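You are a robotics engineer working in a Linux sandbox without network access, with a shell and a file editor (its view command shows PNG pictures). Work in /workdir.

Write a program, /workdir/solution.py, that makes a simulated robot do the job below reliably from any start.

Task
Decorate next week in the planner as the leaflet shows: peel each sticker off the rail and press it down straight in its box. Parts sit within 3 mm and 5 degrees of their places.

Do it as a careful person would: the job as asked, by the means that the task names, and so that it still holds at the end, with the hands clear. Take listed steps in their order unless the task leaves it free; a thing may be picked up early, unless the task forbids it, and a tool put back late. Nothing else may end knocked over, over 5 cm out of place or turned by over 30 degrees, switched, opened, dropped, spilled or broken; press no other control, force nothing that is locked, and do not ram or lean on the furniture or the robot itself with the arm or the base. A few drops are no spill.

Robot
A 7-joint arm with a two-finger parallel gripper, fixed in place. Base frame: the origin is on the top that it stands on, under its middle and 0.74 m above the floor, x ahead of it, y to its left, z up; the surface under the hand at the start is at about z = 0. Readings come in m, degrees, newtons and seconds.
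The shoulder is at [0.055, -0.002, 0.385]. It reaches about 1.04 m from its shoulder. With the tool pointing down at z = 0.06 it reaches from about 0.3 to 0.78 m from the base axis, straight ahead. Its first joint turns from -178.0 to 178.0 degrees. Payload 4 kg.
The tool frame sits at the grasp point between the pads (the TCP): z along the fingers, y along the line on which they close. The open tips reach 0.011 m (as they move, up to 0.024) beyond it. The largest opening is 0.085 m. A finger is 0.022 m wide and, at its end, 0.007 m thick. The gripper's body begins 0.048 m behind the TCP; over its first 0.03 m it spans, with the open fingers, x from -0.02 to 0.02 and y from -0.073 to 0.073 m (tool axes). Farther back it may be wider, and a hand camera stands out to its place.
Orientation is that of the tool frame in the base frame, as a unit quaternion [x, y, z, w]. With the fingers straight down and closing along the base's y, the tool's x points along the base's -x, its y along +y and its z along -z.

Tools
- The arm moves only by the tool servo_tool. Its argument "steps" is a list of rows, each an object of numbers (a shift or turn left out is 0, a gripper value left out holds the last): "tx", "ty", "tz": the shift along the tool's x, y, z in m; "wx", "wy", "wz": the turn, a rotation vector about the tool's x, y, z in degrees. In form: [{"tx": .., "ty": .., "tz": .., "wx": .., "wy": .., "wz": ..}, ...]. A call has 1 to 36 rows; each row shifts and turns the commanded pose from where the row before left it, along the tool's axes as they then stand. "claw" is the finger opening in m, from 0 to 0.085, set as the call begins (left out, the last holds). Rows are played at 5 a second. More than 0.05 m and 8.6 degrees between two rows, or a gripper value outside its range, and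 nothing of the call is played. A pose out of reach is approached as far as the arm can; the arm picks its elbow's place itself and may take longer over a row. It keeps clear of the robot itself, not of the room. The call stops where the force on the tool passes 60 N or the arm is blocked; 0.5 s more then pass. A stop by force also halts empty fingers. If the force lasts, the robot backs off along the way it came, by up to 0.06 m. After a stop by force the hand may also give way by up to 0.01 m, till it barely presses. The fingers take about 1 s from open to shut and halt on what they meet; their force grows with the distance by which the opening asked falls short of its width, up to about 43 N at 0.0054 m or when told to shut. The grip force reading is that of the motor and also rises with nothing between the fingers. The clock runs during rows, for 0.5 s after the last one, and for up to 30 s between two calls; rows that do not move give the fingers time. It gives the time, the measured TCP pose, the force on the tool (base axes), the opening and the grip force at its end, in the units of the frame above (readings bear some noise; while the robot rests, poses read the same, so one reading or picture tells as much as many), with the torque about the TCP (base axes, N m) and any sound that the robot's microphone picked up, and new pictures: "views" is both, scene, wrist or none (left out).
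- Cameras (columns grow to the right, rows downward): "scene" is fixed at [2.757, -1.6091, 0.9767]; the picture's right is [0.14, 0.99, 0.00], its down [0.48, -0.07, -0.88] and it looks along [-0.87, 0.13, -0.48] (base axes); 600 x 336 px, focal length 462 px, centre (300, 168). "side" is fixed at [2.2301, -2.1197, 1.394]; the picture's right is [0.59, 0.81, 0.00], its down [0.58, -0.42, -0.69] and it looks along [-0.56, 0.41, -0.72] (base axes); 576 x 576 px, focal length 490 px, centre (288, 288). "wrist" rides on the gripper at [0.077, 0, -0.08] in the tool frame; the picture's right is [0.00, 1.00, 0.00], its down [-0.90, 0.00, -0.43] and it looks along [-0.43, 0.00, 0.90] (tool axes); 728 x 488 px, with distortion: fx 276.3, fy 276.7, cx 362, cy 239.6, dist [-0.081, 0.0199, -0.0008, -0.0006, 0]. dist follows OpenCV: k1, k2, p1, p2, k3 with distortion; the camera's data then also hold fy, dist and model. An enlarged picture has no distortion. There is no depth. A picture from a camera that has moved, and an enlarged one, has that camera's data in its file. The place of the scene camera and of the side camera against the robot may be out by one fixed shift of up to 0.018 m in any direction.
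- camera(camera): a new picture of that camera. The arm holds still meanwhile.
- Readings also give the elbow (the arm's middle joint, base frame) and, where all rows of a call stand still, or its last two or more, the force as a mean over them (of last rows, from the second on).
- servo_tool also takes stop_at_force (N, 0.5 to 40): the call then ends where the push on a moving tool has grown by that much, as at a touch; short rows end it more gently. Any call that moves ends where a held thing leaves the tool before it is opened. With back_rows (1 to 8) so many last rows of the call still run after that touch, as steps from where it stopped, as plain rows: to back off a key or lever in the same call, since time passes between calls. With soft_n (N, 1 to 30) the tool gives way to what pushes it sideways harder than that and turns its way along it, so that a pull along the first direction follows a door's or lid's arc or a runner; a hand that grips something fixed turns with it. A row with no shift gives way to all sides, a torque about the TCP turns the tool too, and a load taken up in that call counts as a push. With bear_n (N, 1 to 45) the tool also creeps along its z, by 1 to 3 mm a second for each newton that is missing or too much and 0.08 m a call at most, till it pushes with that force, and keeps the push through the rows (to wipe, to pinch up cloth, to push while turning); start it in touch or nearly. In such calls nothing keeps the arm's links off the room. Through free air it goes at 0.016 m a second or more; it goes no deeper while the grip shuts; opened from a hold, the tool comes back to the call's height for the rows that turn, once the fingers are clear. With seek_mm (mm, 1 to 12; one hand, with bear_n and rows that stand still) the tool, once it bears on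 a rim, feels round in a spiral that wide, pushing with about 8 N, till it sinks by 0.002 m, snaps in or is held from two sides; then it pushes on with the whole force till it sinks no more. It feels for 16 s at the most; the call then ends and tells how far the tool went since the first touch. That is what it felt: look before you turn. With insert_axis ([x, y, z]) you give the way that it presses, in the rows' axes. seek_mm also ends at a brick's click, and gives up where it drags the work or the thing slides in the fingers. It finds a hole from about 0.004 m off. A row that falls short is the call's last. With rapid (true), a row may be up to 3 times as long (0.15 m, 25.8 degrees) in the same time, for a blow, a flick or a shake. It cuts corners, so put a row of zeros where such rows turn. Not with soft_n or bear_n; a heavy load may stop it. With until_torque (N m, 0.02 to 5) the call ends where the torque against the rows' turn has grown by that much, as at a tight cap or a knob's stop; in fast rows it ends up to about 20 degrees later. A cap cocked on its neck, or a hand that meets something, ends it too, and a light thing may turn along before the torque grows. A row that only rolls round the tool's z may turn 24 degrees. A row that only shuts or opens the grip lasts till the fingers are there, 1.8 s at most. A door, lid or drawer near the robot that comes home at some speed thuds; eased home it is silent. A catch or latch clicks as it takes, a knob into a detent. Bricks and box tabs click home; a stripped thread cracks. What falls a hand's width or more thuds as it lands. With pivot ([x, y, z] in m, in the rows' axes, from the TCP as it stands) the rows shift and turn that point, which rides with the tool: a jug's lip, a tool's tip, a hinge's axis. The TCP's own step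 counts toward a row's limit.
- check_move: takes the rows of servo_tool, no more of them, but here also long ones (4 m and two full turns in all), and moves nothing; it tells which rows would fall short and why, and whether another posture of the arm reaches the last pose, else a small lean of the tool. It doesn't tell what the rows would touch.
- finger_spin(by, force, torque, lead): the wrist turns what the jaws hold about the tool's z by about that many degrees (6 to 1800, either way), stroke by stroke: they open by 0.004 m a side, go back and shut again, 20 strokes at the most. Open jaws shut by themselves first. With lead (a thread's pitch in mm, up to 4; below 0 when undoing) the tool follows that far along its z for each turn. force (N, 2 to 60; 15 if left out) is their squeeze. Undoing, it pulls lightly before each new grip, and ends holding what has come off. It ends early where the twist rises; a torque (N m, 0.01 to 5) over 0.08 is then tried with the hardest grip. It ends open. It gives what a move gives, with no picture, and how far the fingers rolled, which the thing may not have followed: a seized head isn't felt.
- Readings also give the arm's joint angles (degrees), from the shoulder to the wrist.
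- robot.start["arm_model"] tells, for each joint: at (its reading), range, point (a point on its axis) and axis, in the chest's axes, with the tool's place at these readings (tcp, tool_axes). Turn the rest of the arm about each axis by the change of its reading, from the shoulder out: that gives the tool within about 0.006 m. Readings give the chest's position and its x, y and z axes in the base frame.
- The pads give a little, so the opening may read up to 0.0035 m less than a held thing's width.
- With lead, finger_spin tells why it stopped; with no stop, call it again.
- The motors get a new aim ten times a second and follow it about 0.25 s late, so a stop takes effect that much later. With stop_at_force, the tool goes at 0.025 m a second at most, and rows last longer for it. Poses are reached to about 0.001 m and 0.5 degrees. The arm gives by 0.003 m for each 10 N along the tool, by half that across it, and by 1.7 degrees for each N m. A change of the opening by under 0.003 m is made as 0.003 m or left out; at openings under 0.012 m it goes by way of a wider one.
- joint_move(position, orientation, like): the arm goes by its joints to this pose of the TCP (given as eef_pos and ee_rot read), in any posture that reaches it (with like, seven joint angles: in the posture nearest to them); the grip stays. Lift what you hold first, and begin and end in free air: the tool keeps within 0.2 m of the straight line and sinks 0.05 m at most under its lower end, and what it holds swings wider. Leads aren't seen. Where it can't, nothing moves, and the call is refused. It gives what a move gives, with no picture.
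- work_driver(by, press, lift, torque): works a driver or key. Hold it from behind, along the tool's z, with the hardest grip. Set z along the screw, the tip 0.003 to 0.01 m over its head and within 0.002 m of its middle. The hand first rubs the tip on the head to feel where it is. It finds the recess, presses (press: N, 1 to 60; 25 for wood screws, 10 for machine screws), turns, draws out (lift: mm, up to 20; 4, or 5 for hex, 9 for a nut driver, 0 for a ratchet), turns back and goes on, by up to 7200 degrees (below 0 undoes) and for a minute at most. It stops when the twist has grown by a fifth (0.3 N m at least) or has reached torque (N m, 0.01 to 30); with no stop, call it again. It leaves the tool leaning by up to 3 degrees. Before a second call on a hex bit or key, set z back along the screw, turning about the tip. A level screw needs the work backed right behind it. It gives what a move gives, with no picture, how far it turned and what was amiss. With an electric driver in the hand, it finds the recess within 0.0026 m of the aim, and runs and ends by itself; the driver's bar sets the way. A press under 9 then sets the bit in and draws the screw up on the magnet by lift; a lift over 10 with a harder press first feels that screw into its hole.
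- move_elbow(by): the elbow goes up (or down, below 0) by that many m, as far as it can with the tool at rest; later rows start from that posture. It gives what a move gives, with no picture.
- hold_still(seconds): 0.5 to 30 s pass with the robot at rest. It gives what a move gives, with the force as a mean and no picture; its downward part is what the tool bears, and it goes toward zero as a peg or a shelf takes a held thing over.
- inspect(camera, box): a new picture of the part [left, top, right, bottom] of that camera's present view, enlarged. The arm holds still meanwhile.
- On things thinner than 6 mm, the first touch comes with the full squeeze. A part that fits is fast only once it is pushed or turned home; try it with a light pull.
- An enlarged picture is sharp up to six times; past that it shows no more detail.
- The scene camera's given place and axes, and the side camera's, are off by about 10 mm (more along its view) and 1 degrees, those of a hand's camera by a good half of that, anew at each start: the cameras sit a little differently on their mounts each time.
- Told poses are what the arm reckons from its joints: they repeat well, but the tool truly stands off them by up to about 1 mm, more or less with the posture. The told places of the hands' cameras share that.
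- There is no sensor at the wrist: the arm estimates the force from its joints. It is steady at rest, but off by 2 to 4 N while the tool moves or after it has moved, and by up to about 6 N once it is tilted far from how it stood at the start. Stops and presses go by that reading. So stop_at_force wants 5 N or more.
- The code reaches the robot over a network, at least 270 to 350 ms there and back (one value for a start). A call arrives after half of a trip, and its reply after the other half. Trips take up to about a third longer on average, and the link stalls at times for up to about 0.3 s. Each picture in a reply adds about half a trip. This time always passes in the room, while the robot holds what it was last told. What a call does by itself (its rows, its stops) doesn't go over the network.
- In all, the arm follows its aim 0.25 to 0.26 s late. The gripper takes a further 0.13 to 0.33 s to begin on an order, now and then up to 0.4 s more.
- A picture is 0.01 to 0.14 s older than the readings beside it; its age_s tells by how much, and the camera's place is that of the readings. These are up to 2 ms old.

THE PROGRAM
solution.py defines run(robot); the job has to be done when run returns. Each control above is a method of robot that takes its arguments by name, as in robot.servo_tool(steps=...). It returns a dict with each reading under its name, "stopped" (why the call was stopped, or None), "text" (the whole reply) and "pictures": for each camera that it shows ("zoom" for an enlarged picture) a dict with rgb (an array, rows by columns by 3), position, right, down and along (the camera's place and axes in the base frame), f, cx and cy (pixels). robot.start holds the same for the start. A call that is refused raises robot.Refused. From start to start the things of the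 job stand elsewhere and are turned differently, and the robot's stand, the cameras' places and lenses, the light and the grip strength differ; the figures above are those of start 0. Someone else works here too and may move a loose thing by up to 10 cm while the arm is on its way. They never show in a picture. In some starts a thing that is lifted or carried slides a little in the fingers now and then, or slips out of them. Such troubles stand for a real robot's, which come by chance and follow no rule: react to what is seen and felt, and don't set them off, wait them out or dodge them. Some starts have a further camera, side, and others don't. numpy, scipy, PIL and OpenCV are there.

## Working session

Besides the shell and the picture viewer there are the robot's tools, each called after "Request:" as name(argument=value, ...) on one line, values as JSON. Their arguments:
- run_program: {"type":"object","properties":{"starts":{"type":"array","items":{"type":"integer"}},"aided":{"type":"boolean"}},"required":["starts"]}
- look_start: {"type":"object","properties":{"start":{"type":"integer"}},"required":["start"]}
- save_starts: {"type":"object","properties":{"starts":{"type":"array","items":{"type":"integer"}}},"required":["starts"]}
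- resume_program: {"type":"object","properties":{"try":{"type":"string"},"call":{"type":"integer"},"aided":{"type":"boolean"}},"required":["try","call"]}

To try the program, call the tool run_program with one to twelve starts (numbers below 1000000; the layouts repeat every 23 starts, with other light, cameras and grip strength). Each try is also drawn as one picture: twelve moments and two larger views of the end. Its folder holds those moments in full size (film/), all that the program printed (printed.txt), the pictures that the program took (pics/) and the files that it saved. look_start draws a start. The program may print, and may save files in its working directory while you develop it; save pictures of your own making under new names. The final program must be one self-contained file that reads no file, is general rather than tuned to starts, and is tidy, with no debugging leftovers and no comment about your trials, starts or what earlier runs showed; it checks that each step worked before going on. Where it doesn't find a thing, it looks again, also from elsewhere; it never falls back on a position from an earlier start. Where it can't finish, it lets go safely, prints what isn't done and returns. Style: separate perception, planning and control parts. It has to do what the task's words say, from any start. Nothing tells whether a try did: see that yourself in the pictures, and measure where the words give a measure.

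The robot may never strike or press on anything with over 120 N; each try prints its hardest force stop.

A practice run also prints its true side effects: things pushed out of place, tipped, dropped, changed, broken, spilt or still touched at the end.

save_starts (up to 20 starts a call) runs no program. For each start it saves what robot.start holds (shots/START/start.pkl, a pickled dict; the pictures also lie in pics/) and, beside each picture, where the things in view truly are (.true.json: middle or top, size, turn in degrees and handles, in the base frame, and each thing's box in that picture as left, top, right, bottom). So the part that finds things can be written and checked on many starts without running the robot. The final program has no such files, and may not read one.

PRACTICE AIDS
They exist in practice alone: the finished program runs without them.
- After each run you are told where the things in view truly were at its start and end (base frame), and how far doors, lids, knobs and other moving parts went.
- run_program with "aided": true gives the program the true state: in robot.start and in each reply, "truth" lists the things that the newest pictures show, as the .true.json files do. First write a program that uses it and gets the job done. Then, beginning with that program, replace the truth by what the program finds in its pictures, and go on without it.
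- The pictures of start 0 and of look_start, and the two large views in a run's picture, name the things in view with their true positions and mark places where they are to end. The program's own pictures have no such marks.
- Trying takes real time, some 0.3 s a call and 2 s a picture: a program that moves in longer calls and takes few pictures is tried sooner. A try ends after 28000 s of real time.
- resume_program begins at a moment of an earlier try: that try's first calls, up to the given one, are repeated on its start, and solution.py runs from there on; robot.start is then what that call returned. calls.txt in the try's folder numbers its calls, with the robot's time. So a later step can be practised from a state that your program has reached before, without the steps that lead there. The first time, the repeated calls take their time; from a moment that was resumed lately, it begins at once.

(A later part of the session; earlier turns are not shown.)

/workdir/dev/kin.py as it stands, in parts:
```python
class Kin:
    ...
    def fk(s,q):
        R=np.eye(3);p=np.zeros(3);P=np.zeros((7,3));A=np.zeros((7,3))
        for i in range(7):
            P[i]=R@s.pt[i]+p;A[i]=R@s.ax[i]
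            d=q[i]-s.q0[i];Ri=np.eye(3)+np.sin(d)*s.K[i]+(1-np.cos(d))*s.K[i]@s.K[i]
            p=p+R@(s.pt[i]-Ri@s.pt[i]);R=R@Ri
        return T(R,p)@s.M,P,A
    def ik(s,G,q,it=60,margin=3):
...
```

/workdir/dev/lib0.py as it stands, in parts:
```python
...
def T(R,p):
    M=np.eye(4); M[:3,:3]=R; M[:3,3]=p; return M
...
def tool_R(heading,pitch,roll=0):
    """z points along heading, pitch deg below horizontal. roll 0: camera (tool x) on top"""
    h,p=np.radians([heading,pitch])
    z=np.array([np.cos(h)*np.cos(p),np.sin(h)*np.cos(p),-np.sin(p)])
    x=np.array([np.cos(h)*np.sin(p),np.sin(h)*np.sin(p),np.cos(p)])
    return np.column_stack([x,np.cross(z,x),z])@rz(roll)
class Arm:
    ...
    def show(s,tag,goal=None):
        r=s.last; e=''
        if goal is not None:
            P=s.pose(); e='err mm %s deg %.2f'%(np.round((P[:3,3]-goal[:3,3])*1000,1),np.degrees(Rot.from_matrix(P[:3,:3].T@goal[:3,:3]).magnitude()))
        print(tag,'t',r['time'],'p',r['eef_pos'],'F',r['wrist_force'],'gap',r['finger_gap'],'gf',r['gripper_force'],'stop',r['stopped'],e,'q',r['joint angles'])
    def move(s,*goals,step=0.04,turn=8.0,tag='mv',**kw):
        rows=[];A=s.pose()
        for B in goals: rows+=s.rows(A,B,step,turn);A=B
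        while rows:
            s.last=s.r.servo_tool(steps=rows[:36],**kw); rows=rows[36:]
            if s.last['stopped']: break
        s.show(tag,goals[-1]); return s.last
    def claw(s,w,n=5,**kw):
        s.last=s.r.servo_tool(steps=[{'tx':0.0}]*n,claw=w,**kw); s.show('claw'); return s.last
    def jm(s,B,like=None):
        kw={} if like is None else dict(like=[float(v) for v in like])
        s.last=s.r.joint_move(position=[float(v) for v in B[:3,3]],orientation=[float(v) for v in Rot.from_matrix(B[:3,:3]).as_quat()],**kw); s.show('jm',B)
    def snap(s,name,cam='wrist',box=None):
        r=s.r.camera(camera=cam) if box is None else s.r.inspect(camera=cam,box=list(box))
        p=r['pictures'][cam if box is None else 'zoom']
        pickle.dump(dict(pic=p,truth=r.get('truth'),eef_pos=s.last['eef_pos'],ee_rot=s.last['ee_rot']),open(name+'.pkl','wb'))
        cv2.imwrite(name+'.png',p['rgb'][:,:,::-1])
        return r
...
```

Request:
run_program(starts=[16], aided=true)

```text
start 16: the program ran to its end; ended at 28 s after 20 calls; force stops 0; side effects: none; picture: runs/005_start16/film.png
truly, at the start (base frame, m): blue dotted sticker middle [0.204, 0.212, 0.079], turned 0.0 degrees; yellow sunflower sticker middle [0.265, 0.212, 0.079], turned 0.0 degrees; purple garland sticker middle [0.346, 0.21, 0.079], turned 0.0 degrees; green gingham sticker middle [0.428, 0.212, 0.079], turned 0.0 degrees; black night-flower sticker middle [0.489, 0.212, 0.079], turned 0.0 degrees; teal checklist sticker middle [0.55, 0.212, 0.079], turned 0.0 degrees; red pinstripe sticker middle [0.611, 0.212, 0.079], turned 0.0 degrees; orange striped sticker middle [0.692, 0.21, 0.079], turned 0.0 degrees; pink paw-print sticker middle [0.773, 0.212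, 0.079], turned 0.0 degrees; brown leopard sticker middle [0.834, 0.212, 0.079], turned 0.0 degrees; layout leaflet middle [0.4, 0.465, 0.133], turned -12.0 degrees; sticker board middle [0.52, 0.09, 0.04], turned 0.0 degrees; open weekly planner middle [0.52, 0.048, 0.024], turned 0.0 degrees
truly, at the end (base frame, m): blue dotted sticker middle [0.204, 0.212, 0.079], turned 0.0 degrees; yellow sunflower sticker middle [0.265, 0.212, 0.079], turned 0.0 degrees; purple garland sticker middle [0.346, 0.21, 0.079], turned 0.0 degrees; green gingham sticker middle [0.428, 0.212, 0.079], turned 0.0 degrees; black night-flower sticker middle [0.489, 0.212, 0.079], turned 0.0 degrees; teal checklist sticker middle [0.55, 0.212, 0.079], turned 0.0 degrees; red pinstripe sticker middle [0.611, 0.212, 0.079], turned 0.0 degrees; orange striped sticker middle [0.692, 0.21, 0.079], turned 0.0 degrees; pink paw-print sticker middle [0.773, 0.212, 0.079], turned 0.0 degrees; brown leopard sticker middle [0.834, 0.212, 0.079], turned 0.0 degrees; sticker board middle [0.52, 0.09, 0.04], turned 0.0 degrees; open weekly planner middle [0.52, 0.048, 0.024], turned 0.0 degrees; layout leaflet middle [0.4, 0.465, 0.133], turned -12.0 degrees
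ik [ 36.  20. -10.  91.   4.  69. 133.]
mv t 1.4 p [0.3727, 0.2994, 0.3601] F [1.5, -2.2, 1.9] gap 0.0853 gf 0.1 stop None err mm [-0.3 -0.6  0.1] deg 0.26 q [35.7, 19.8, -10.8, 91.4, 3.8, 69.0, 132.7]
ik None
mv t 4.4 p [0.4214, 0.0412, 0.3307] F [0.3, 1.2, 1.8] gap 0.0853 gf 0.2 stop None err mm [1.4 1.2 0.7] deg 0.00 q [6.5, 12.4, 0.3, 107.2, -0.1, 60.4, 173.8]
ik [  2.  53.  -6.  89.   2.  64. 172.]
mv t 7.2 p [0.4547, 0.049, 0.1143] F [0.6, 0.3, 2.2] gap 0.0853 gf 0.0 stop None err mm [-0.4 -1.  -0.3] deg 0.28 q [-6.1, 55.0, -19.7, 88.1, 13.6, 65.3, 162.3]
ik [ -4.  62. -19.  63.  15.  73. 166.]
mv t 9.8 p [0.6035, 0.0501, 0.1231] F [1.2, 0.0, 0.5] gap 0.0853 gf 0.0 stop None err mm [-0.2  0.1  0.3] deg 0.43 q [-4.2, 62.0, -19.9, 62.7, 16.1, 73.3, 165.4]
ik [-17.  15. -28. 107.   8.  61. 165.]
mv t 12.8 p [0.4178, 0.0399, 0.3283] F [2.3, -1.0, 1.5] gap 0.0853 gf 0.1 stop None err mm [-2.2 -0.1 -1.7] deg 0.62 q [-16.3, 13.8, -27.7, 107.9, 7.8, 59.5, 165.4]
ik [ -4.  13. -12. 107.   3.  60.  80.]
mv t 16.1 p [0.4209, 0.0398, 0.3299] F [0.2, 1.4, 1.1] gap 0.0853 gf 0.0 stop None err mm [ 0.9 -0.2 -0.1] deg 0.16 q [-4.4, 13.0, -12.8, 107.0, 3.2, 60.3, 80.1]
ik [-43.  49. -21. 113. -43.  59. 151.]
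mv t 18.6 p [0.4196, 0.0713, 0.2235] F [1.0, -0.8, 1.7] gap 0.0853 gf 0.0 stop None err mm [-0.4  0.5  0.2] deg 0.48 q [-45.0, 49.9, -23.3, 113.3, -42.0, 58.6, 150.1]
ik [ -9.  44. -17. 123. -48.  19. 133.]
mv t 21.7 p [0.4206, 0.1545, 0.1144] F [1.1, 0.4, 2.2] gap 0.0853 gf 0.0 stop None err mm [ 0.6 -0.4 -0.2] deg 0.45 q [-8.1, 43.4, -16.1, 122.9, -47.5, 19.2, 131.9]
ik None
mv t 25.0 p [0.3705, 0.1478, 0.1265] F [1.5, -2.0, 1.1] gap 0.0853 gf 0.1 stop None err mm [ 49.    6.3 -12.5] deg 24.80 q [-44.6, 68.9, -63.7, 145.0, -45.5, -32.5, 124.3]
ik None
mv t 26.1 p [0.3706, 0.1477, 0.1264] F [1.5, -2.0, 1.1] gap 0.0853 gf 0.0 stop None err mm [19.8  7.7 33.1] deg 71.37 q [-44.5, 68.8, -63.7, 144.9, -45.6, -32.4, 124.3]
ik None
mv t 27.1 p [0.3706, 0.1478, 0.1263] F [1.5, -2.1, 1.2] gap 0.0853 gf 0.0 stop None err mm [-18.7  84.8  36.3] deg 63.98 q [-44.5, 68.8, -63.7, 144.9, -45.6, -32.4, 124.3]
```

```bash
cd /workdir/runs/005_start16; python3 -c "
import cv2,numpy as np
a=[cv2.resize(cv2.imread(n+'.png'),(728,488)) for n in ('topL','topR','leaf','railz')]
cv2.imwrite('/workdir/pics/a.png',np.vstack([np.hstack(a[:2]),np.hstack(a[2:])]))
"
```

```text
(no output)
```

View /workdir/pics/a.png

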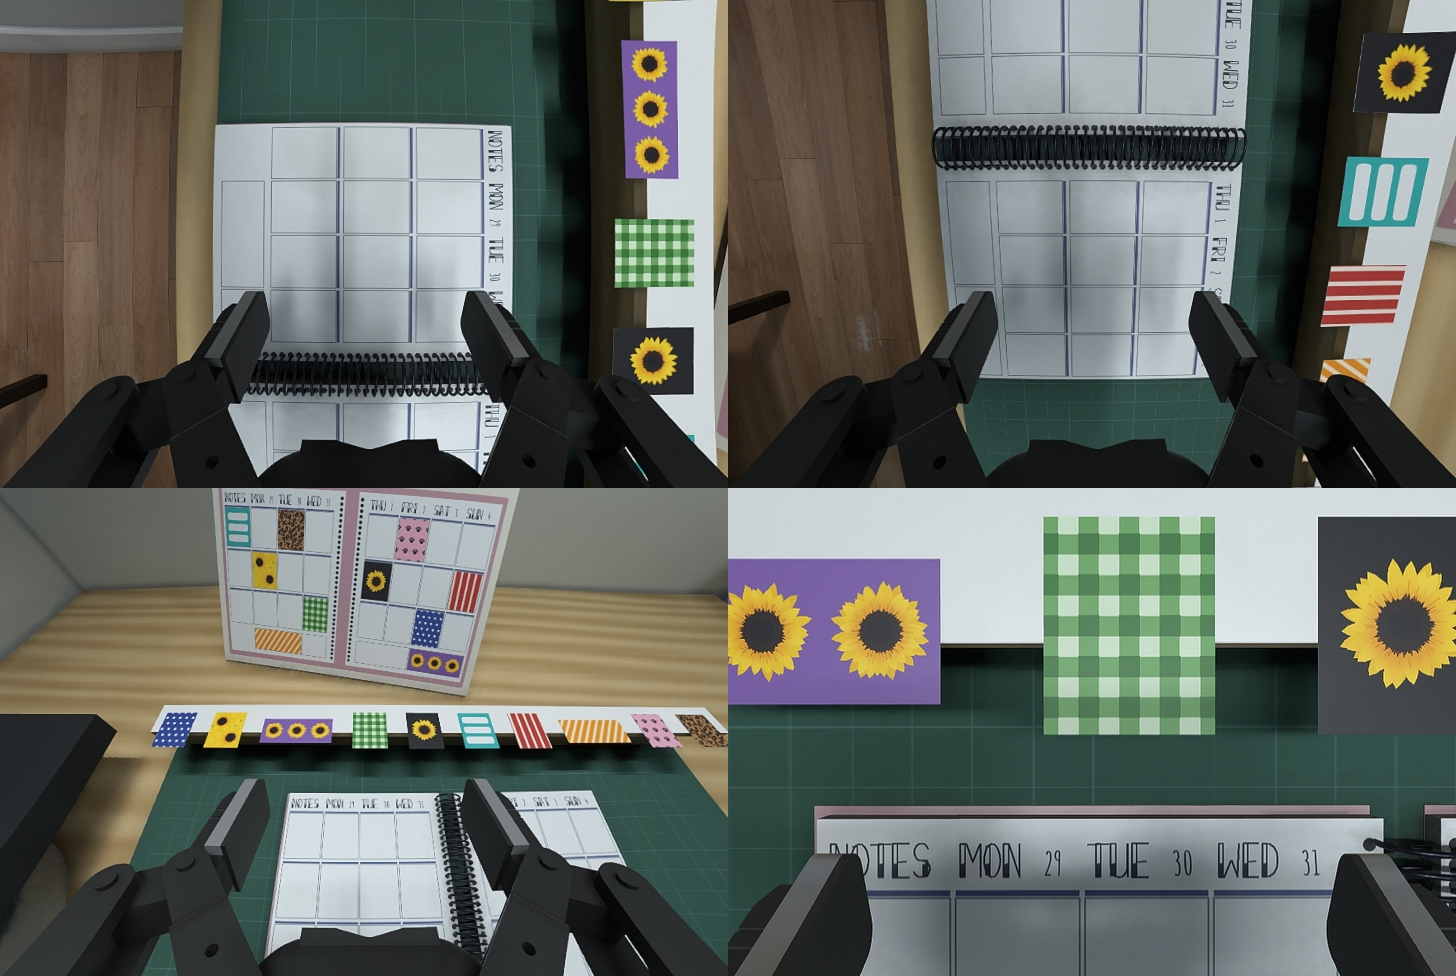

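```bash
cd /workdir/dev && cat >> kin.py <<'E'
    def best(s,G,n=30,near=None):
        rng=np.random.default_rng(0);out=[]
        for _ in range(n):
            q=s.ik(G,np.radians([np.degrees(np.arctan2(G[1,3],G[0,3]))*-1*-1+rng.uniform(-30,30),50,rng.uniform(-30,30),80,rng.uniform(-120,120),rng.uniform(-100,100),rng.uniform(-170,170)]))
            if q is None: continue
            M,P,A=s.fk(q); m=np.degrees(np.minimum(q-s.lim[:,0],s.lim[:,1]-q)).min()
            out.append((min(m,35)+50*P[3,2],np.degrees(q)))
        out.sort(key=lambda t:-t[0])
        return out[0][1] if out else None
def tr(r,name):
    for t in r.get('truth') or []:
        if name in t['name']: print('   ',{k:v for k,v in t.items() if k not in('box',)})
def tipT(R,tip,ext=0.024):
    return T(R,np.array(tip)-R[:,2]*ext)
E
cat > e3.py <<'E'
def run(robot):
    a=Arm(robot); k=Kin(robot.start)
    a.move(T(tool_R(180,90),[0.373,0.3,0.36]))
    a.move(T(tool_R(180,90),[0.42,0.1,0.33]))
    R=tool_R(90,30,-90)
    tip=np.array([0.428,0.203,0.079])
    G=tipT(R,tip+[0,-0.06,0.10])
    q=k.best(G); print(q)
    a.jm(G,q)
    a.claw(0.0,8); a.snap('closed'); a.snap('closedz',box=(262,200,462,400))
    a.claw(0.024)
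    a.move(tipT(R,tip+[0,-0.04,0.01]))
    a.move(tipT(R,tip),step=0.01)
    r=a.snap('pre'); tr(r,'green'); a.snap('prez',box=(262,200,462,400)); a.snap('pres','side',box=SB)
    a.claw(0.0,8)
    r=a.snap('gripz',box=(262,200,462,400)); tr(r,'green')
    for i,(dy,dz) in enumerate([(0,0.004),(0.001,0.008),(0.004,0.015),(0.01,0.025),(0.012,0.05)]):
        a.move(tipT(R,tip+[0,dy,dz]),step=0.003); print(a.last['text'][-200:])
        r=a.snap('l%d'%i,box=(262,200,462,400)); tr(r,'green')
    a.snap('ls','side',box=SB)
SB=(280,60,420,200)
E
cat lib0.py kin.py e3.py > ../solution.py; python3 -c "
import json
for t in json.load(open('../shots/16/pics/000_side.true.json'))['things']: print(t['name'],t.get('box'))"
```

```text
blue dotted sticker [418, 103, 429, 109]
yellow sunflower sticker [424, 109, 436, 114]
purple garland sticker [432, 115, 444, 125]
green gingham sticker [441, 125, 453, 131]
black night-flower sticker [448, 132, 460, 138]
teal checklist sticker [455, 138, 468, 144]
red pinstripe sticker [462, 145, 475, 152]
orange striped sticker [471, 153, 486, 163]
pink paw-print sticker [482, 164, 495, 171]
brown leopard sticker [490, 172, 504, 179]
layout leaflet [451, 59, 529, 154]
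sticker board [369, 102, 508, 210]
open weekly planner [385, 131, 468, 186]
```

Request:
run_program(starts=[16], aided=true)

```text
start 16: the program ran to its end; ended at 40 s after 25 calls; force stops 0; side effects: week green is still touched; picture: runs/006_start16/film.png
truly, at the start (base frame, m): blue dotted sticker middle [0.204, 0.212, 0.079], turned 0.0 degrees; yellow sunflower sticker middle [0.265, 0.212, 0.079], turned 0.0 degrees; purple garland sticker middle [0.346, 0.21, 0.079], turned 0.0 degrees; green gingham sticker middle [0.428, 0.212, 0.079], turned 0.0 degrees; black night-flower sticker middle [0.489, 0.212, 0.079], turned 0.0 degrees; teal checklist sticker middle [0.55, 0.212, 0.079], turned 0.0 degrees; red pinstripe sticker middle [0.611, 0.212, 0.079], turned 0.0 degrees; orange striped sticker middle [0.692, 0.21, 0.079], turned 0.0 degrees; pink paw-print sticker middle [0.773, 0.212, 0.079], turned 0.0 degrees; brown leopard sticker middle [0.834, 0.212, 0.079], turned 0.0 degrees; layout leaflet middle [0.4, 0.465, 0.133], turned -12.0 degrees; sticker board middle [0.52, 0.09, 0.04], turned 0.0 degrees; open weekly planner middle [0.52, 0.048, 0.024], turned 0.0 degrees
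truly, at the end (base frame, m): blue dotted sticker middle [0.204, 0.212, 0.079], turned 0.0 degrees; yellow sunflower sticker middle [0.265, 0.212, 0.079], turned 0.0 degrees; purple garland sticker middle [0.346, 0.21, 0.079], turned 0.0 degrees; green gingham sticker middle [0.427, 0.223, 0.123], turned 0.0 degrees; black night-flower sticker middle [0.489, 0.212, 0.079], turned 0.0 degrees; teal checklist sticker middle [0.55, 0.212, 0.079], turned 0.0 degrees; red pinstripe sticker middle [0.611, 0.212, 0.079], turned 0.0 degrees; orange striped sticker middle [0.692, 0.21, 0.079], turned 0.0 degrees; pink paw-print sticker middle [0.773, 0.212, 0.079], turned 0.0 degrees; brown leopard sticker middle [0.834, 0.212, 0.079], turned 0.0 degrees; sticker board middle [0.52, 0.09, 0.04], turned 0.0 degrees; open weekly planner middle [0.52, 0.048, 0.024], turned 0.0 degrees; layout leaflet middle [0.4, 0.465, 0.133], turned -12.0 degrees
deg 0.32 q [-25.4, 67.0, -16.1, 115.5, 111.0, -45.5, 85.8]
.8]
elbow: [0.4071, -0.171, 0.5509]
joints allow a turn about the tool's z of: [270.0, -140.0]
chest position: [0.0002, -0.0001, 0.3849]
chest axes: [[1.0, 0.0, 0.0], [0.0, 1.0, 0.0], [0.0, 0.0, 1.0]]
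    {'name': 'green gingham sticker', 'centre': [0.428, 0.213, 0.084], 'size': [0.038, 0.048, 0.0], 'yaw': 0.0, 'tilt': 7, 'foot_top_z': [0.079, 0.09]}
mv t 31.3 p [0.4278, 0.1836, 0.0991] F [0.6, 0.2, 2.1] gap 0.0005 gf 18.9 stop None err mm [-0.2  0.4  0.1] deg 0.26 q [-25.0, 66.2, -16.2, 115.5, 111.5, -45.8, 84.9]
9]
elbow: [0.4059, -0.1679, 0.5559]
joints allow a turn about the tool's z of: [260.0, -140.0]
chest position: [0.0002, -0.0001, 0.3849]
chest axes: [[1.0, 0.0, 0.0], [0.0, 1.0, 0.0], [0.0, 0.0, 1.0]]
    {'name': 'green gingham sticker', 'centre': [0.427, 0.214, 0.087], 'size': [0.038, 0.048, 0.0], 'yaw': 0.0, 'tilt': 16, 'foot_top_z': [0.079, 0.095]}
mv t 33.2 p [0.428, 0.1861, 0.1066] F [2.2, 0.4, 2.8] gap 0.0005 gf 19.6 stop None err mm [ 0.  -0.1  0.6] deg 0.11 q [-24.8, 65.1, -16.4, 116.0, 111.4, -45.9, 84.1]
.1]
elbow: [0.4031, -0.165, 0.5631]
joints allow a turn about the tool's z of: [260.0, -140.0]
chest position: [0.0002, -0.0001, 0.3849]
chest axes: [[1.0, 0.0, 0.0], [0.0, 1.0, 0.0], [0.0, 0.0, 1.0]]
    {'name': 'green gingham sticker', 'centre': [0.428, 0.215, 0.091], 'size': [0.038, 0.048, 0.0], 'yaw': 0.0, 'tilt': 28, 'foot_top_z': [0.079, 0.102]}
mv t 35.4 p [0.4283, 0.1921, 0.1159] F [2.6, -0.3, 1.7] gap 0.0005 gf 19.6 stop None err mm [ 0.3 -0.1 -0.1] deg 0.26 q [-24.3, 63.8, -17.0, 116.8, 110.8, -45.7, 83.5]
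83.5]
elbow: [0.401, -0.16, 0.5719]
joints allow a turn about the tool's z of: [260.0, -150.0]
chest position: [0.0002, -0.0001, 0.3849]
chest axes: [[1.0, 0.0, 0.0], [0.0, 1.0, 0.0], [0.0, 0.0, 1.0]]
    {'name': 'green gingham sticker', 'centre': [0.427, 0.221, 0.099], 'size': [0.038, 0.048, 0.0], 'yaw': 0.0, 'tilt': 31, 'foot_top_z': [0.086, 0.111]}
mv t 38.6 p [0.4278, 0.1947, 0.1405] F [3.8, -0.1, 1.4] gap 0.0005 gf 19.1 stop None err mm [-0.2  0.5 -0.5] deg 0.34 q [-23.8, 59.7, -17.2, 118.1, 111.5, -46.6, 80.0]
.0]
elbow: [0.3891, -0.1508, 0.598]
joints allow a turn about the tool's z of: [260.0, -150.0]
chest position: [0.0002, -0.0001, 0.3849]
chest axes: [[1.0, 0.0, 0.0], [0.0, 1.0, 0.0], [0.0, 0.0, 1.0]]
    {'name': 'green gingham sticker', 'centre': [0.427, 0.223, 0.123], 'size': [0.038, 0.048, 0.0], 'yaw': 0.0, 'tilt': 32, 'foot_top_z': [0.11, 0.136]}
```

```bash
cd /workdir/dev; cat > mont.py <<'E'
import sys,cv2,numpy as np
d=sys.argv[1]; cols=int(sys.argv[2]); w=int(sys.argv[3]); ims=[]
for n in sys.argv[4:]:
    im=cv2.imread(f'{d}/{n}.png')
    if im is None: continue
    im=cv2.resize(im,(w,int(im.shape[0]*w/im.shape[1])),interpolation=cv2.INTER_AREA); cv2.putText(im,n.split('/')[-1],(4,16),0,0.55,(0,0,255),2); ims.append(im)
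h=max(i.shape[0] for i in ims)
ims=[cv2.copyMakeBorder(i,0,h-i.shape[0],0,0,0) for i in ims]
while len(ims)%cols: ims.append(ims[0]*0)
cv2.imwrite('/workdir/pics/a.png',np.vstack([np.hstack(ims[i:i+cols]) for i in range(0,len(ims),cols)]))
E
python3 mont.py ../runs/006_start16 4 360 closedz pre prez gripz l0 l1 l2 l4; grep -E "^(mv|claw|jm|    )" ../runs/006_start16/printed.txt | head -14 | cut -c1-200
```

```text
mv t 1.5 p [0.3725, 0.3003, 0.3601] F [1.4, -2.2, 1.7] gap 0.0853 gf 0.0 stop None err mm [-0.5  0.3  0.1] deg 0.16 q [35.9, 19.9, -10.8, 91.3, 3.9, 69.1, 132.5]
mv t 3.8 p [0.42, 0.0993, 0.3304] F [0.2, 1.9, 2.1] gap 0.0853 gf 0.0 stop None err mm [ 0.  -0.7  0.4] deg 0.11 q [12.6, 13.8, -3.1, 105.5, 0.7, 60.7, 164.0]
jm t 12.6 p [0.4283, 0.1225, 0.191] F [3.1, 2.2, 1.8] gap 0.0853 gf 0.0 stop None err mm [0.3 0.3 0. ] deg 0.19 q [-29.3, 51.4, -10.8, 116.1, 122.7, -58.5, 72.3]
claw t 16.3 p [0.4276, 0.1219, 0.1911] F [2.1, 1.9, 1.7] gap 0.0 gf 22.2 stop None  q [-29.4, 51.5, -10.8, 116.0, 122.9, -58.7, 72.2]
claw t 19.7 p [0.4276, 0.1218, 0.1911] F [2.2, 1.7, 1.8] gap 0.024 gf 0.0 stop None  q [-29.4, 51.5, -10.8, 116.0, 122.9, -58.7, 72.2]
mv t 21.2 p [0.4288, 0.143, 0.1003] F [1.7, 1.0, 2.5] gap 0.024 gf 0.1 stop None err mm [ 0.8  0.8 -0.7] deg 0.36 q [-28.0, 65.5, -12.5, 113.3, 117.6, -50.8, 82.2]
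mv t 23.1 p [0.4278, 0.1818, 0.0919] F [0.6, -0.2, 2.5] gap 0.024 gf 0.0 stop None err mm [-0.2 -0.4  0.9] deg 0.54 q [-25.0, 67.1, -15.9, 115.2, 111.2, -45.5, 85.1]
    {'name': 'green gingham sticker', 'centre': [0.428, 0.212, 0.079], 'size': [0.038, 0.048, 0.0], 'yaw': 0.0, 'tilt': 0, 'foot_top_z': [0.079, 0.079]}
claw t 27.7 p [0.4279, 0.1815, 0.092] F [0.9, -0.3, 2.7] gap 0.0005 gf 19.5 stop None  q [-25.1, 67.0, -15.9, 115.2, 111.2, -45.5, 85.2]
    {'name': 'green gingham sticker', 'centre': [0.428, 0.213, 0.083], 'size': [0.038, 0.048, 0.0], 'yaw': 0.0, 'tilt': 0, 'foot_top_z': [0.079, 0.087]}
mv t 29.6 p [0.428, 0.1818, 0.094] F [3.0, -0.9, 2.7] gap 0.0005 gf 19.4 stop None err mm [ 0.  -0.4 -1. ] deg 0.32 q [-25.4, 67.0, -16.1, 115.5, 111.0, -45.5, 85.8]
    {'name': 'green gingham sticker', 'centre': [0.428, 0.213, 0.084], 'size': [0.038, 0.048, 0.0], 'yaw': 0.0, 'tilt': 7, 'foot_top_z': [0.079, 0.09]}
mv t 31.3 p [0.4278, 0.1836, 0.0991] F [0.6, 0.2, 2.1] gap 0.0005 gf 18.9 stop None err mm [-0.2  0.4  0.1] deg 0.26 q [-25.0, 66.2, -16.2, 115.5, 111.5, -45.8, 84.9]
    {'name': 'green gingham sticker', 'centre': [0.427, 0.214, 0.087], 'size': [0.038, 0.048, 0.0], 'yaw': 0.0, 'tilt': 16, 'foot_top_z': [0.079, 0.095]}
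```

View /workdir/pics/a.png

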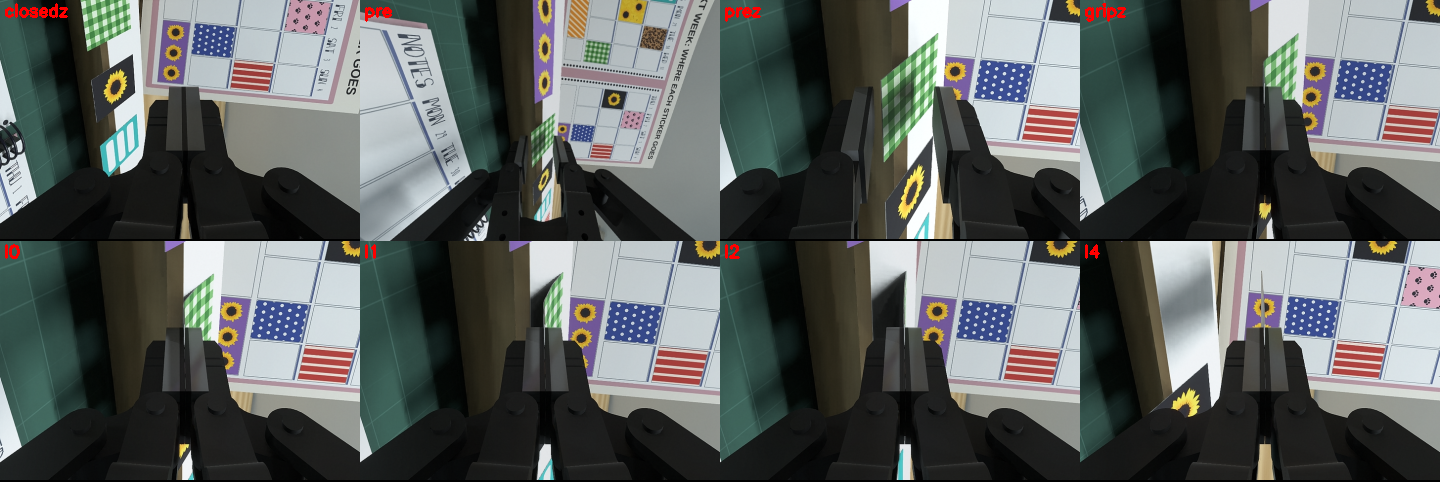

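```bash
cd /workdir/dev; cat > vis.py <<'E'
def cam_T(p):
    R=np.column_stack([p['right'],p['down'],p['along']]); U,_,V=np.linalg.svd(R)
    return T(U@V,p['position'])
def proj(p,P,C=None):
    C=cam_T(p) if C is None else C
    X=(np.asarray(P,float)-C[:3,3])@C[:3,:3]
    x,y=X[...,0]/X[...,2],X[...,1]/X[...,2]
    if 'dist' in p:
        k1,k2,p1,p2,k3=p['dist'];r2=x*x+y*y;g=1+r2*(k1+r2*(k2+r2*k3))
        x,y=x*g+2*p1*x*y+p2*(r2+2*x*x),y*g+p1*(r2+2*y*y)+2*p2*x*y
    return np.stack([p['f']*x+p['cx'],p.get('fy',p['f'])*y+p['cy']],-1)
def rect(p,B,x0,x1,y0,y1,z,res,C=None,off=0.0):
    xs=np.arange(x0,x1,res);ys=np.arange(y1,y0,-res)
    X,Y=np.meshgrid(xs,ys);P=np.stack([X,Y,np.full_like(X,z)],-1)@B[:3,:3].T+B[:3,3]
    uv=(proj(p,P,C)+off).astype(np.float32)
    return cv2.remap(p['rgb'],uv[...,0],uv[...,1],cv2.INTER_LINEAR)
E
cat > t2.py <<'E'
for f in ('lib0','kin','vis'): exec(open(f+'.py').read())
B=T(np.eye(3),[0.52,0.09,0])
ims=[]
for n in ('topL','topR','leaf'):
    p=pickle.load(open(f'../runs/005_start16/{n}.pkl','rb'))['pic']
    im=rect(p,B,-0.2,0.2,-0.17,0.08,0.02,0.0005)
    ims.append(im)
cv2.imwrite('../pics/a.png',np.hstack(ims[:2])[:,:,::-1])
E
python3 t2.py
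```

```text
(no output)
```

View /workdir/pics/a.png

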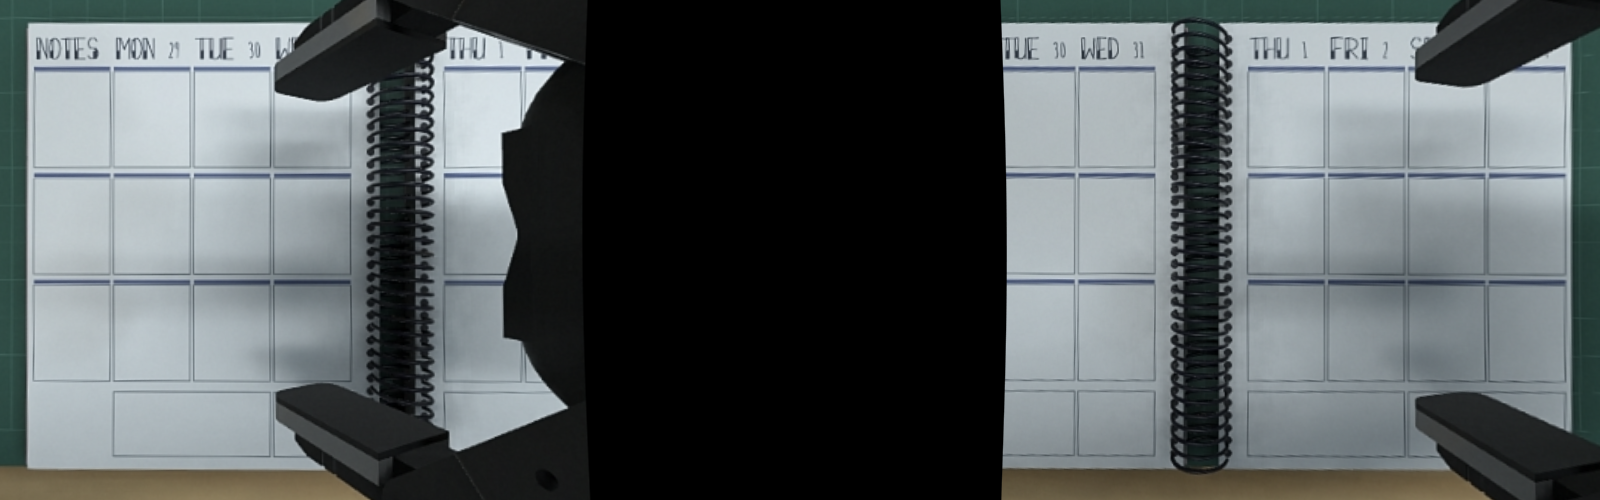

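```bash
cd /workdir/dev && cat >> kin.py <<'E'
def brief(r,name):
    for t in r.get('truth') or []:
        if name in t['name']: print('   ',name,t['centre'],'yaw',t['yaw'],'tilt',t['tilt'],t['foot_top_z'])
E
sed -i "s/print(tag,'t',r\['time'\],'p',r\['eef_pos'\],'F',r\['wrist_force'\],'gap',r\['finger_gap'\],'gf',r\['gripper_force'\],'stop',r\['stopped'\],e,'q',r\['joint angles'\])/print(tag,r['eef_pos'],'F',r['wrist_force'],'gap',r['finger_gap'],r['stopped'] or '',e)/" lib0.py
cat > e4.py <<'E'
def run(robot):
    a=Arm(robot)
    R=tool_R(90,45,-90)
    far=np.array([0.4765,0.0285,0.02]); L=0.0333
    def tipat(h,L=L): return far+[0,-np.sqrt(L*L-h*h),h]
    h0=L*np.sin(np.radians(45))
    a.move(tipT(R,tipat(h0)+[0,0,0.08]))
    a.move(tipT(R,tipat(h0)+[0,0,0.006]),step=0.02)
    Z=(262,200,462,400)
    r=a.snap('p0',box=Z); brief(r,'green')
    for i,(h,l) in enumerate([(h0,L),(0.020,L),(0.015,L-0.0003),(0.011,L-0.0006)]):
        a.move(tipT(R,tipat(h,l)),step=0.002)
        r=a.snap('p%d'%(i+1),box=Z); brief(r,'green')
    a.snap('s1','side',box=SB)
    a.claw(0.013,8)
    r=a.snap('p5',box=Z); brief(r,'green')
    for i,d in enumerate([0.005,0.012,0.025]):
        a.move(tipT(R,tipat(0.012,L-0.0006)+[0,-d,0]),step=0.003)
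        r=a.snap('p%d'%(i+6),box=Z); brief(r,'green')
    a.move(tipT(R,tipat(0.012,L-0.0006)+[0,-0.03,0.05]))
    r=a.snap('p9'); brief(r,'green')
    a.snap('s2','side',box=SB)
SB=(385,115,465,195)
E
cat lib0.py kin.py e4.py > ../solution.py
```

```text
(no output)
```

Request:
resume_program(try="runs/006_start16", call=25, aided=true)

```text
start 16: the program ran to its end; ended at 66 s after 23 calls; force stops 0; side effects: none; picture: runs/007_start16/film.png
truly, at the start (base frame, m): blue dotted sticker middle [0.204, 0.212, 0.079], turned 0.0 degrees; yellow sunflower sticker middle [0.265, 0.212, 0.079], turned 0.0 degrees; purple garland sticker middle [0.346, 0.21, 0.079], turned 0.0 degrees; green gingham sticker middle [0.428, 0.212, 0.079], turned 0.0 degrees; black night-flower sticker middle [0.489, 0.212, 0.079], turned 0.0 degrees; teal checklist sticker middle [0.55, 0.212, 0.079], turned 0.0 degrees; red pinstripe sticker middle [0.611, 0.212, 0.079], turned 0.0 degrees; orange striped sticker middle [0.692, 0.21, 0.079], turned 0.0 degrees; pink paw-print sticker middle [0.773, 0.212, 0.079], turned 0.0 degrees; brown leopard sticker middle [0.834, 0.212, 0.079], turned 0.0 degrees; layout leaflet middle [0.4, 0.465, 0.133], turned -12.0 degrees; sticker board middle [0.52, 0.09, 0.04], turned 0.0 degrees; open weekly planner middle [0.52, 0.048, 0.024], turned 0.0 degrees
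truly, at the end (base frame, m): blue dotted sticker middle [0.204, 0.212, 0.079], turned 0.0 degrees; yellow sunflower sticker middle [0.265, 0.212, 0.079], turned 0.0 degrees; purple garland sticker middle [0.346, 0.21, 0.079], turned 0.0 degrees; green gingham sticker middle [0.476, 0.003, 0.022], turned 0.0 degrees; black night-flower sticker middle [0.489, 0.212, 0.079], turned 0.0 degrees; teal checklist sticker middle [0.55, 0.212, 0.079], turned 0.0 degrees; red pinstripe sticker middle [0.611, 0.212, 0.079], turned 0.0 degrees; orange striped sticker middle [0.692, 0.21, 0.079], turned 0.0 degrees; pink paw-print sticker middle [0.773, 0.212, 0.079], turned 0.0 degrees; brown leopard sticker middle [0.834, 0.212, 0.079], turned 0.0 degrees; open weekly planner middle [0.52, 0.048, 0.024], turned 0.0 degrees; sticker board middle [0.52, 0.09, 0.04], turned 0.0 degrees
mv [0.4767, -0.0118, 0.1409] F [2.4, 0.3, 2.6] gap 0.0005  err mm [0.2 0.2 0.4] deg 0.16
mv [0.476, -0.0127, 0.066] F [1.4, -0.9, 2.0] gap 0.0005  err mm [-0.5 -0.7 -0.5] deg 0.21
    green [0.476, 0.011, 0.042] yaw 0.0 tilt 46 [0.025, 0.059]
mv [0.4766, -0.0118, 0.0605] F [2.4, 0.2, 3.0] gap 0.0005  err mm [ 0.1  0.2 -0. ] deg 0.21
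    green [0.476, 0.012, 0.037] yaw 0.0 tilt 45 [0.02, 0.054]
mv [0.4765, -0.0147, 0.0573] F [1.2, -1.8, 2.0] gap 0.0005  err mm [0.  0.4 0.3] deg 0.54
    green [0.476, 0.01, 0.035] yaw 0.0 tilt 39 [0.02, 0.051]
mv [0.4762, -0.0178, 0.0519] F [1.1, -2.1, 1.8] gap 0.0005  err mm [-0.3  0.1 -0.1] deg 0.23
    green [0.476, 0.009, 0.033] yaw 0.0 tilt 30 [0.02, 0.046]
mv [0.4763, -0.0193, 0.0473] F [-0.3, -0.6, 1.6] gap 0.0005  err mm [-0.2 -0.  -0.7] deg 0.23
    green [0.476, 0.008, 0.031] yaw 0.0 tilt 23 [0.02, 0.041]
claw [0.4769, -0.0191, 0.0477] F [-0.1, -0.7, 0.9] gap 0.0127  
    green [0.476, 0.005, 0.028] yaw 0.0 tilt 23 [0.02, 0.037]
mv [0.4764, -0.0238, 0.0487] F [1.3, 0.2, -0.1] gap 0.0127  err mm [-0.1  0.1 -0.3] deg 0.56
    green [0.476, 0.005, 0.027] yaw 0.0 tilt 19 [0.02, 0.035]
mv [0.4764, -0.0315, 0.0494] F [0.6, 1.9, 0.4] gap 0.0127  err mm [-0.1 -0.6  0.4] deg 0.27
    green [0.476, 0.003, 0.022] yaw 0.0 tilt 4 [0.02, 0.024]
mv [0.4767, -0.0434, 0.0489] F [1.8, -0.1, 0.3] gap 0.0127  err mm [ 0.2  0.5 -0.1] deg 0.42
    green [0.476, 0.003, 0.022] yaw 0.0 tilt 4 [0.02, 0.024]
mv [0.4759, -0.0494, 0.0989] F [2.0, 0.3, 1.6] gap 0.0127  err mm [-0.6 -0.5 -0.1] deg 0.46
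    green [0.476, 0.003, 0.022] yaw 0.0 tilt 4 [0.02, 0.024]
```

```bash
cd /workdir/dev; python3 mont.py ../runs/007_start16 4 360 p0 p2 p3 p4 p5 p6 p7 p9 s1 s2
```

```text
(no output)
```

View /workdir/pics/a.png

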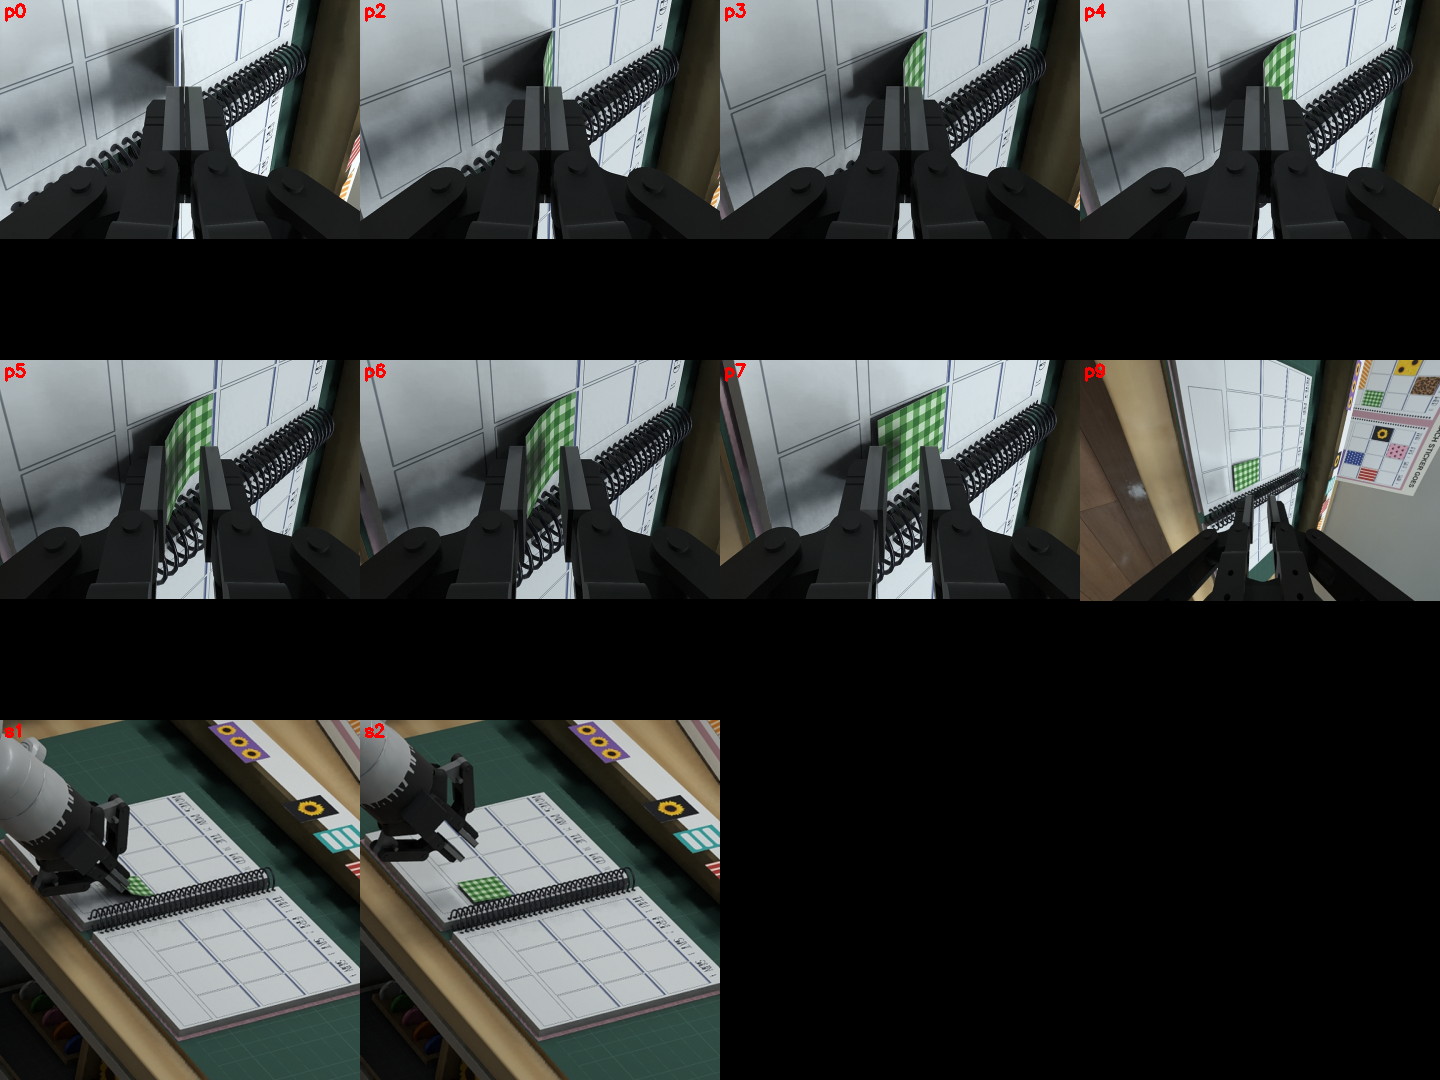

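```bash
cd /workdir/dev && cat > e5.py <<'E'
def run(robot):
    a=Arm(robot)
    R=tool_R(90,80,-90)
    c=np.array([0.476,0.003,0.02])
    Z=(262,200,462,400)
    a.move(tipT(R,c+[0,0.015,0.05]),claw=0.0)
    for i,dy in enumerate([0.015,0.0,-0.015]):
        a.move(tipT(R,c+[0,dy,0.008]),step=0.02)
        r=a.snap('q%d'%(2*i),box=Z); brief(r,'green')
        a.move(tipT(R,c+[0,dy,-0.006]),step=0.002,stop_at_force=8); print(a.last['text'][:400])
        brief(a.snap('x',box=Z),'green')
        a.move(tipT(R,c+[0,dy,0.01]),step=0.02)
        r=a.snap('q%d'%(2*i+1),box=Z); brief(r,'green')
    a.move(tipT(tool_R(90,45,-90),c+[0,-0.05,0.02]),step=0.02)
    r=a.snap('q6',box=(302,180,422,300)); brief(r,'green')
E
cat lib0.py kin.py e5.py > ../solution.py
```

```text
(no output)
```

Request:
resume_program(try="runs/007_start16", call=48, aided=true)

```text
start 16: the program ran to its end; ended at 88 s after 21 calls; force stops 0; side effects: none; picture: runs/008_start16/film.png
truly, at the start (base frame, m): blue dotted sticker middle [0.204, 0.212, 0.079], turned 0.0 degrees; yellow sunflower sticker middle [0.265, 0.212, 0.079], turned 0.0 degrees; purple garland sticker middle [0.346, 0.21, 0.079], turned 0.0 degrees; green gingham sticker middle [0.428, 0.212, 0.079], turned 0.0 degrees; black night-flower sticker middle [0.489, 0.212, 0.079], turned 0.0 degrees; teal checklist sticker middle [0.55, 0.212, 0.079], turned 0.0 degrees; red pinstripe sticker middle [0.611, 0.212, 0.079], turned 0.0 degrees; orange striped sticker middle [0.692, 0.21, 0.079], turned 0.0 degrees; pink paw-print sticker middle [0.773, 0.212, 0.079], turned 0.0 degrees; brown leopard sticker middle [0.834, 0.212, 0.079], turned 0.0 degrees; layout leaflet middle [0.4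, 0.465, 0.133], turned -12.0 degrees; sticker board middle [0.52, 0.09, 0.04], turned 0.0 degrees; open weekly planner middle [0.52, 0.048, 0.024], turned 0.0 degrees
truly, at the end (base frame, m): yellow sunflower sticker middle [0.265, 0.212, 0.079], turned 0.0 degrees; purple garland sticker middle [0.346, 0.21, 0.079], turned 0.0 degrees; green gingham sticker middle [0.477, 0.003, 0.02], turned 0.0 degrees; black night-flower sticker middle [0.489, 0.212, 0.079], turned 0.0 degrees; teal checklist sticker middle [0.55, 0.212, 0.079], turned 0.0 degrees; red pinstripe sticker middle [0.611, 0.212, 0.079], turned 0.0 degrees; orange striped sticker middle [0.692, 0.21, 0.079], turned 0.0 degrees; pink paw-print sticker middle [0.773, 0.212, 0.079], turned 0.0 degrees; brown leopard sticker middle [0.834, 0.212, 0.079], turned 0.0 degrees; open weekly planner middle [0.52, 0.048, 0.024], turned 0.0 degrees; sticker board middle [0.52, 0.09, 0.04], turned 0.0 degrees
lbow: [0.3883, -0.003, 0.6491]
joints allow a turn about the tool's z of: [250.0, -160.0]
chest position: [0.0002, -0.0001, 0.3849]
chest axes: [[1.0, 0.0, 0.0], [0.
    green [0.477, 0.003, 0.02] yaw 0.0 tilt 0 [0.02, 0.02]
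mv [0.4759, 0.0143, 0.054] F [0.7, -2.1, 0.0] gap 0.0  err mm [-0.1  0.5  0.4] deg 0.39
    green [0.477, 0.003, 0.02] yaw 0.0 tilt 0 [0.02, 0.02]
mv [0.4761, -0.001, 0.0511] F [2.0, -0.2, 1.4] gap 0.0  err mm [ 0.1  0.2 -0.5] deg 0.29
    green [0.477, 0.003, 0.02] yaw 0.0 tilt 0 [0.02, 0.02]
mv [0.4767, -0.0011, 0.0444] F [1.3, -1.1, 2.0] gap 0.0 stopped in row 7: the force on the tool changed by as much as was asked; the commanded pose now lies on the row's line, as far along as the tool got err mm [0.7 0.1 6.8] deg 0.36
time: 76.8
eef_pos: [0.4767, -0.0011, 0.0444]
ee_rot: [0.003, 0.996, 0.087, -0.001]
wrist_force: [1.3, -1.1, 2.0]
moment: [-0.01, 0.35, -0.02]
finger_gap: 0.0
gripper_force: 22.1
joint angles: [-0.6, 51.2, 10.0, 111.9, 134.9, -25.4, 49.1]
elbow: [0.389, -0.009, 0.648]
joints allow a turn about the tool's z of: [250.0, -160.0]
chest position: [0.0002, -0.0001, 0.3849]
chest axes: [[1.0, 0.0, 0.0], 
    green [0.477, 0.003, 0.02] yaw 0.0 tilt 0 [0.02, 0.02]
mv [0.4755, -0.0015, 0.0529] F [2.2, -0.8, -0.6] gap 0.0  err mm [-0.5 -0.3 -0.7] deg 0.39
    green [0.477, 0.003, 0.02] yaw 0.0 tilt 0 [0.02, 0.02]
mv [0.4764, -0.0158, 0.052] F [2.0, 0.0, 0.1] gap 0.0  err mm [0.4 0.4 0.4] deg 0.36
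    green [0.477, 0.003, 0.02] yaw 0.0 tilt 0 [0.02, 0.02]
mv [0.4764, -0.0169, 0.0445] F [1.4, 1.6, 1.7] gap 0.0 stopped in row 8: the force on the tool changed by as much as was asked; the commanded pose now lies on the row's line, as far along as the tool got err mm [ 0.4 -0.7  6.9] deg 0.29
time: 82.9
eef_pos: [0.4764, -0.0169, 0.0445]
ee_rot: [0.002, 0.996, 0.086, -0.001]
wrist_force: [1.4, 1.6, 1.7]
moment: [-0.4, 0.3, -0.04]
finger_gap: 0.0
gripper_force: 22.0
joint angles: [-2.3, 51.3, 10.6, 111.5, 135.4, -26.2, 50.6]
elbow: [0.389, -0.0189, 0.647]
joints allow a turn about the tool's z of: [250.0, -160.0]
chest position: [0.0002, -0.0001, 0.3849]
chest axes: [[1.0, 0.0, 0.0], [0
    green [0.477, 0.003, 0.02] yaw 0.0 tilt 0 [0.02, 0.02]
mv [0.4757, -0.0158, 0.0531] F [0.6, -0.4, 1.7] gap 0.0  err mm [-0.3  0.4 -0.5] deg 0.49
    green [0.477, 0.003, 0.02] yaw 0.0 tilt 0 [0.02, 0.02]
mv [0.4771, -0.0638, 0.0575] F [0.9, 0.8, 2.3] gap 0.0  err mm [1.1 0.2 0.5] deg 0.23
    green [0.477, 0.003, 0.02] yaw 0.0 tilt 0 [0.02, 0.02]
```

```bash
cd /workdir/dev; python3 mont.py ../runs/008_start16 3 400 q0 q1 q6;  grep -E "^(mv|claw|jm|    )" ../runs/008_start16/printed.txt | head -8 | cut -c1-120
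```

```text
mv [0.4757, 0.014, 0.0944] F [1.4, -2.1, 1.4] gap 0.0  err mm [-0.3  0.2  0.8] deg 0.48
mv [0.476, 0.0141, 0.0512] F [1.7, -0.3, 1.3] gap 0.0  err mm [ 0.   0.3 -0.4] deg 0.48
    green [0.477, 0.004, 0.022] yaw 0.0 tilt 4 [0.02, 0.024]
mv [0.4754, 0.0134, 0.0444] F [1.3, -1.4, 2.7] gap 0.0 stopped in row 7: the force on the tool changed by as much as was
    green [0.477, 0.003, 0.02] yaw 0.0 tilt 0 [0.02, 0.02]
mv [0.4759, 0.0143, 0.054] F [0.7, -2.1, 0.0] gap 0.0  err mm [-0.1  0.5  0.4] deg 0.39
    green [0.477, 0.003, 0.02] yaw 0.0 tilt 0 [0.02, 0.02]
mv [0.4761, -0.001, 0.0511] F [2.0, -0.2, 1.4] gap 0.0  err mm [ 0.1  0.2 -0.5] deg 0.29
```

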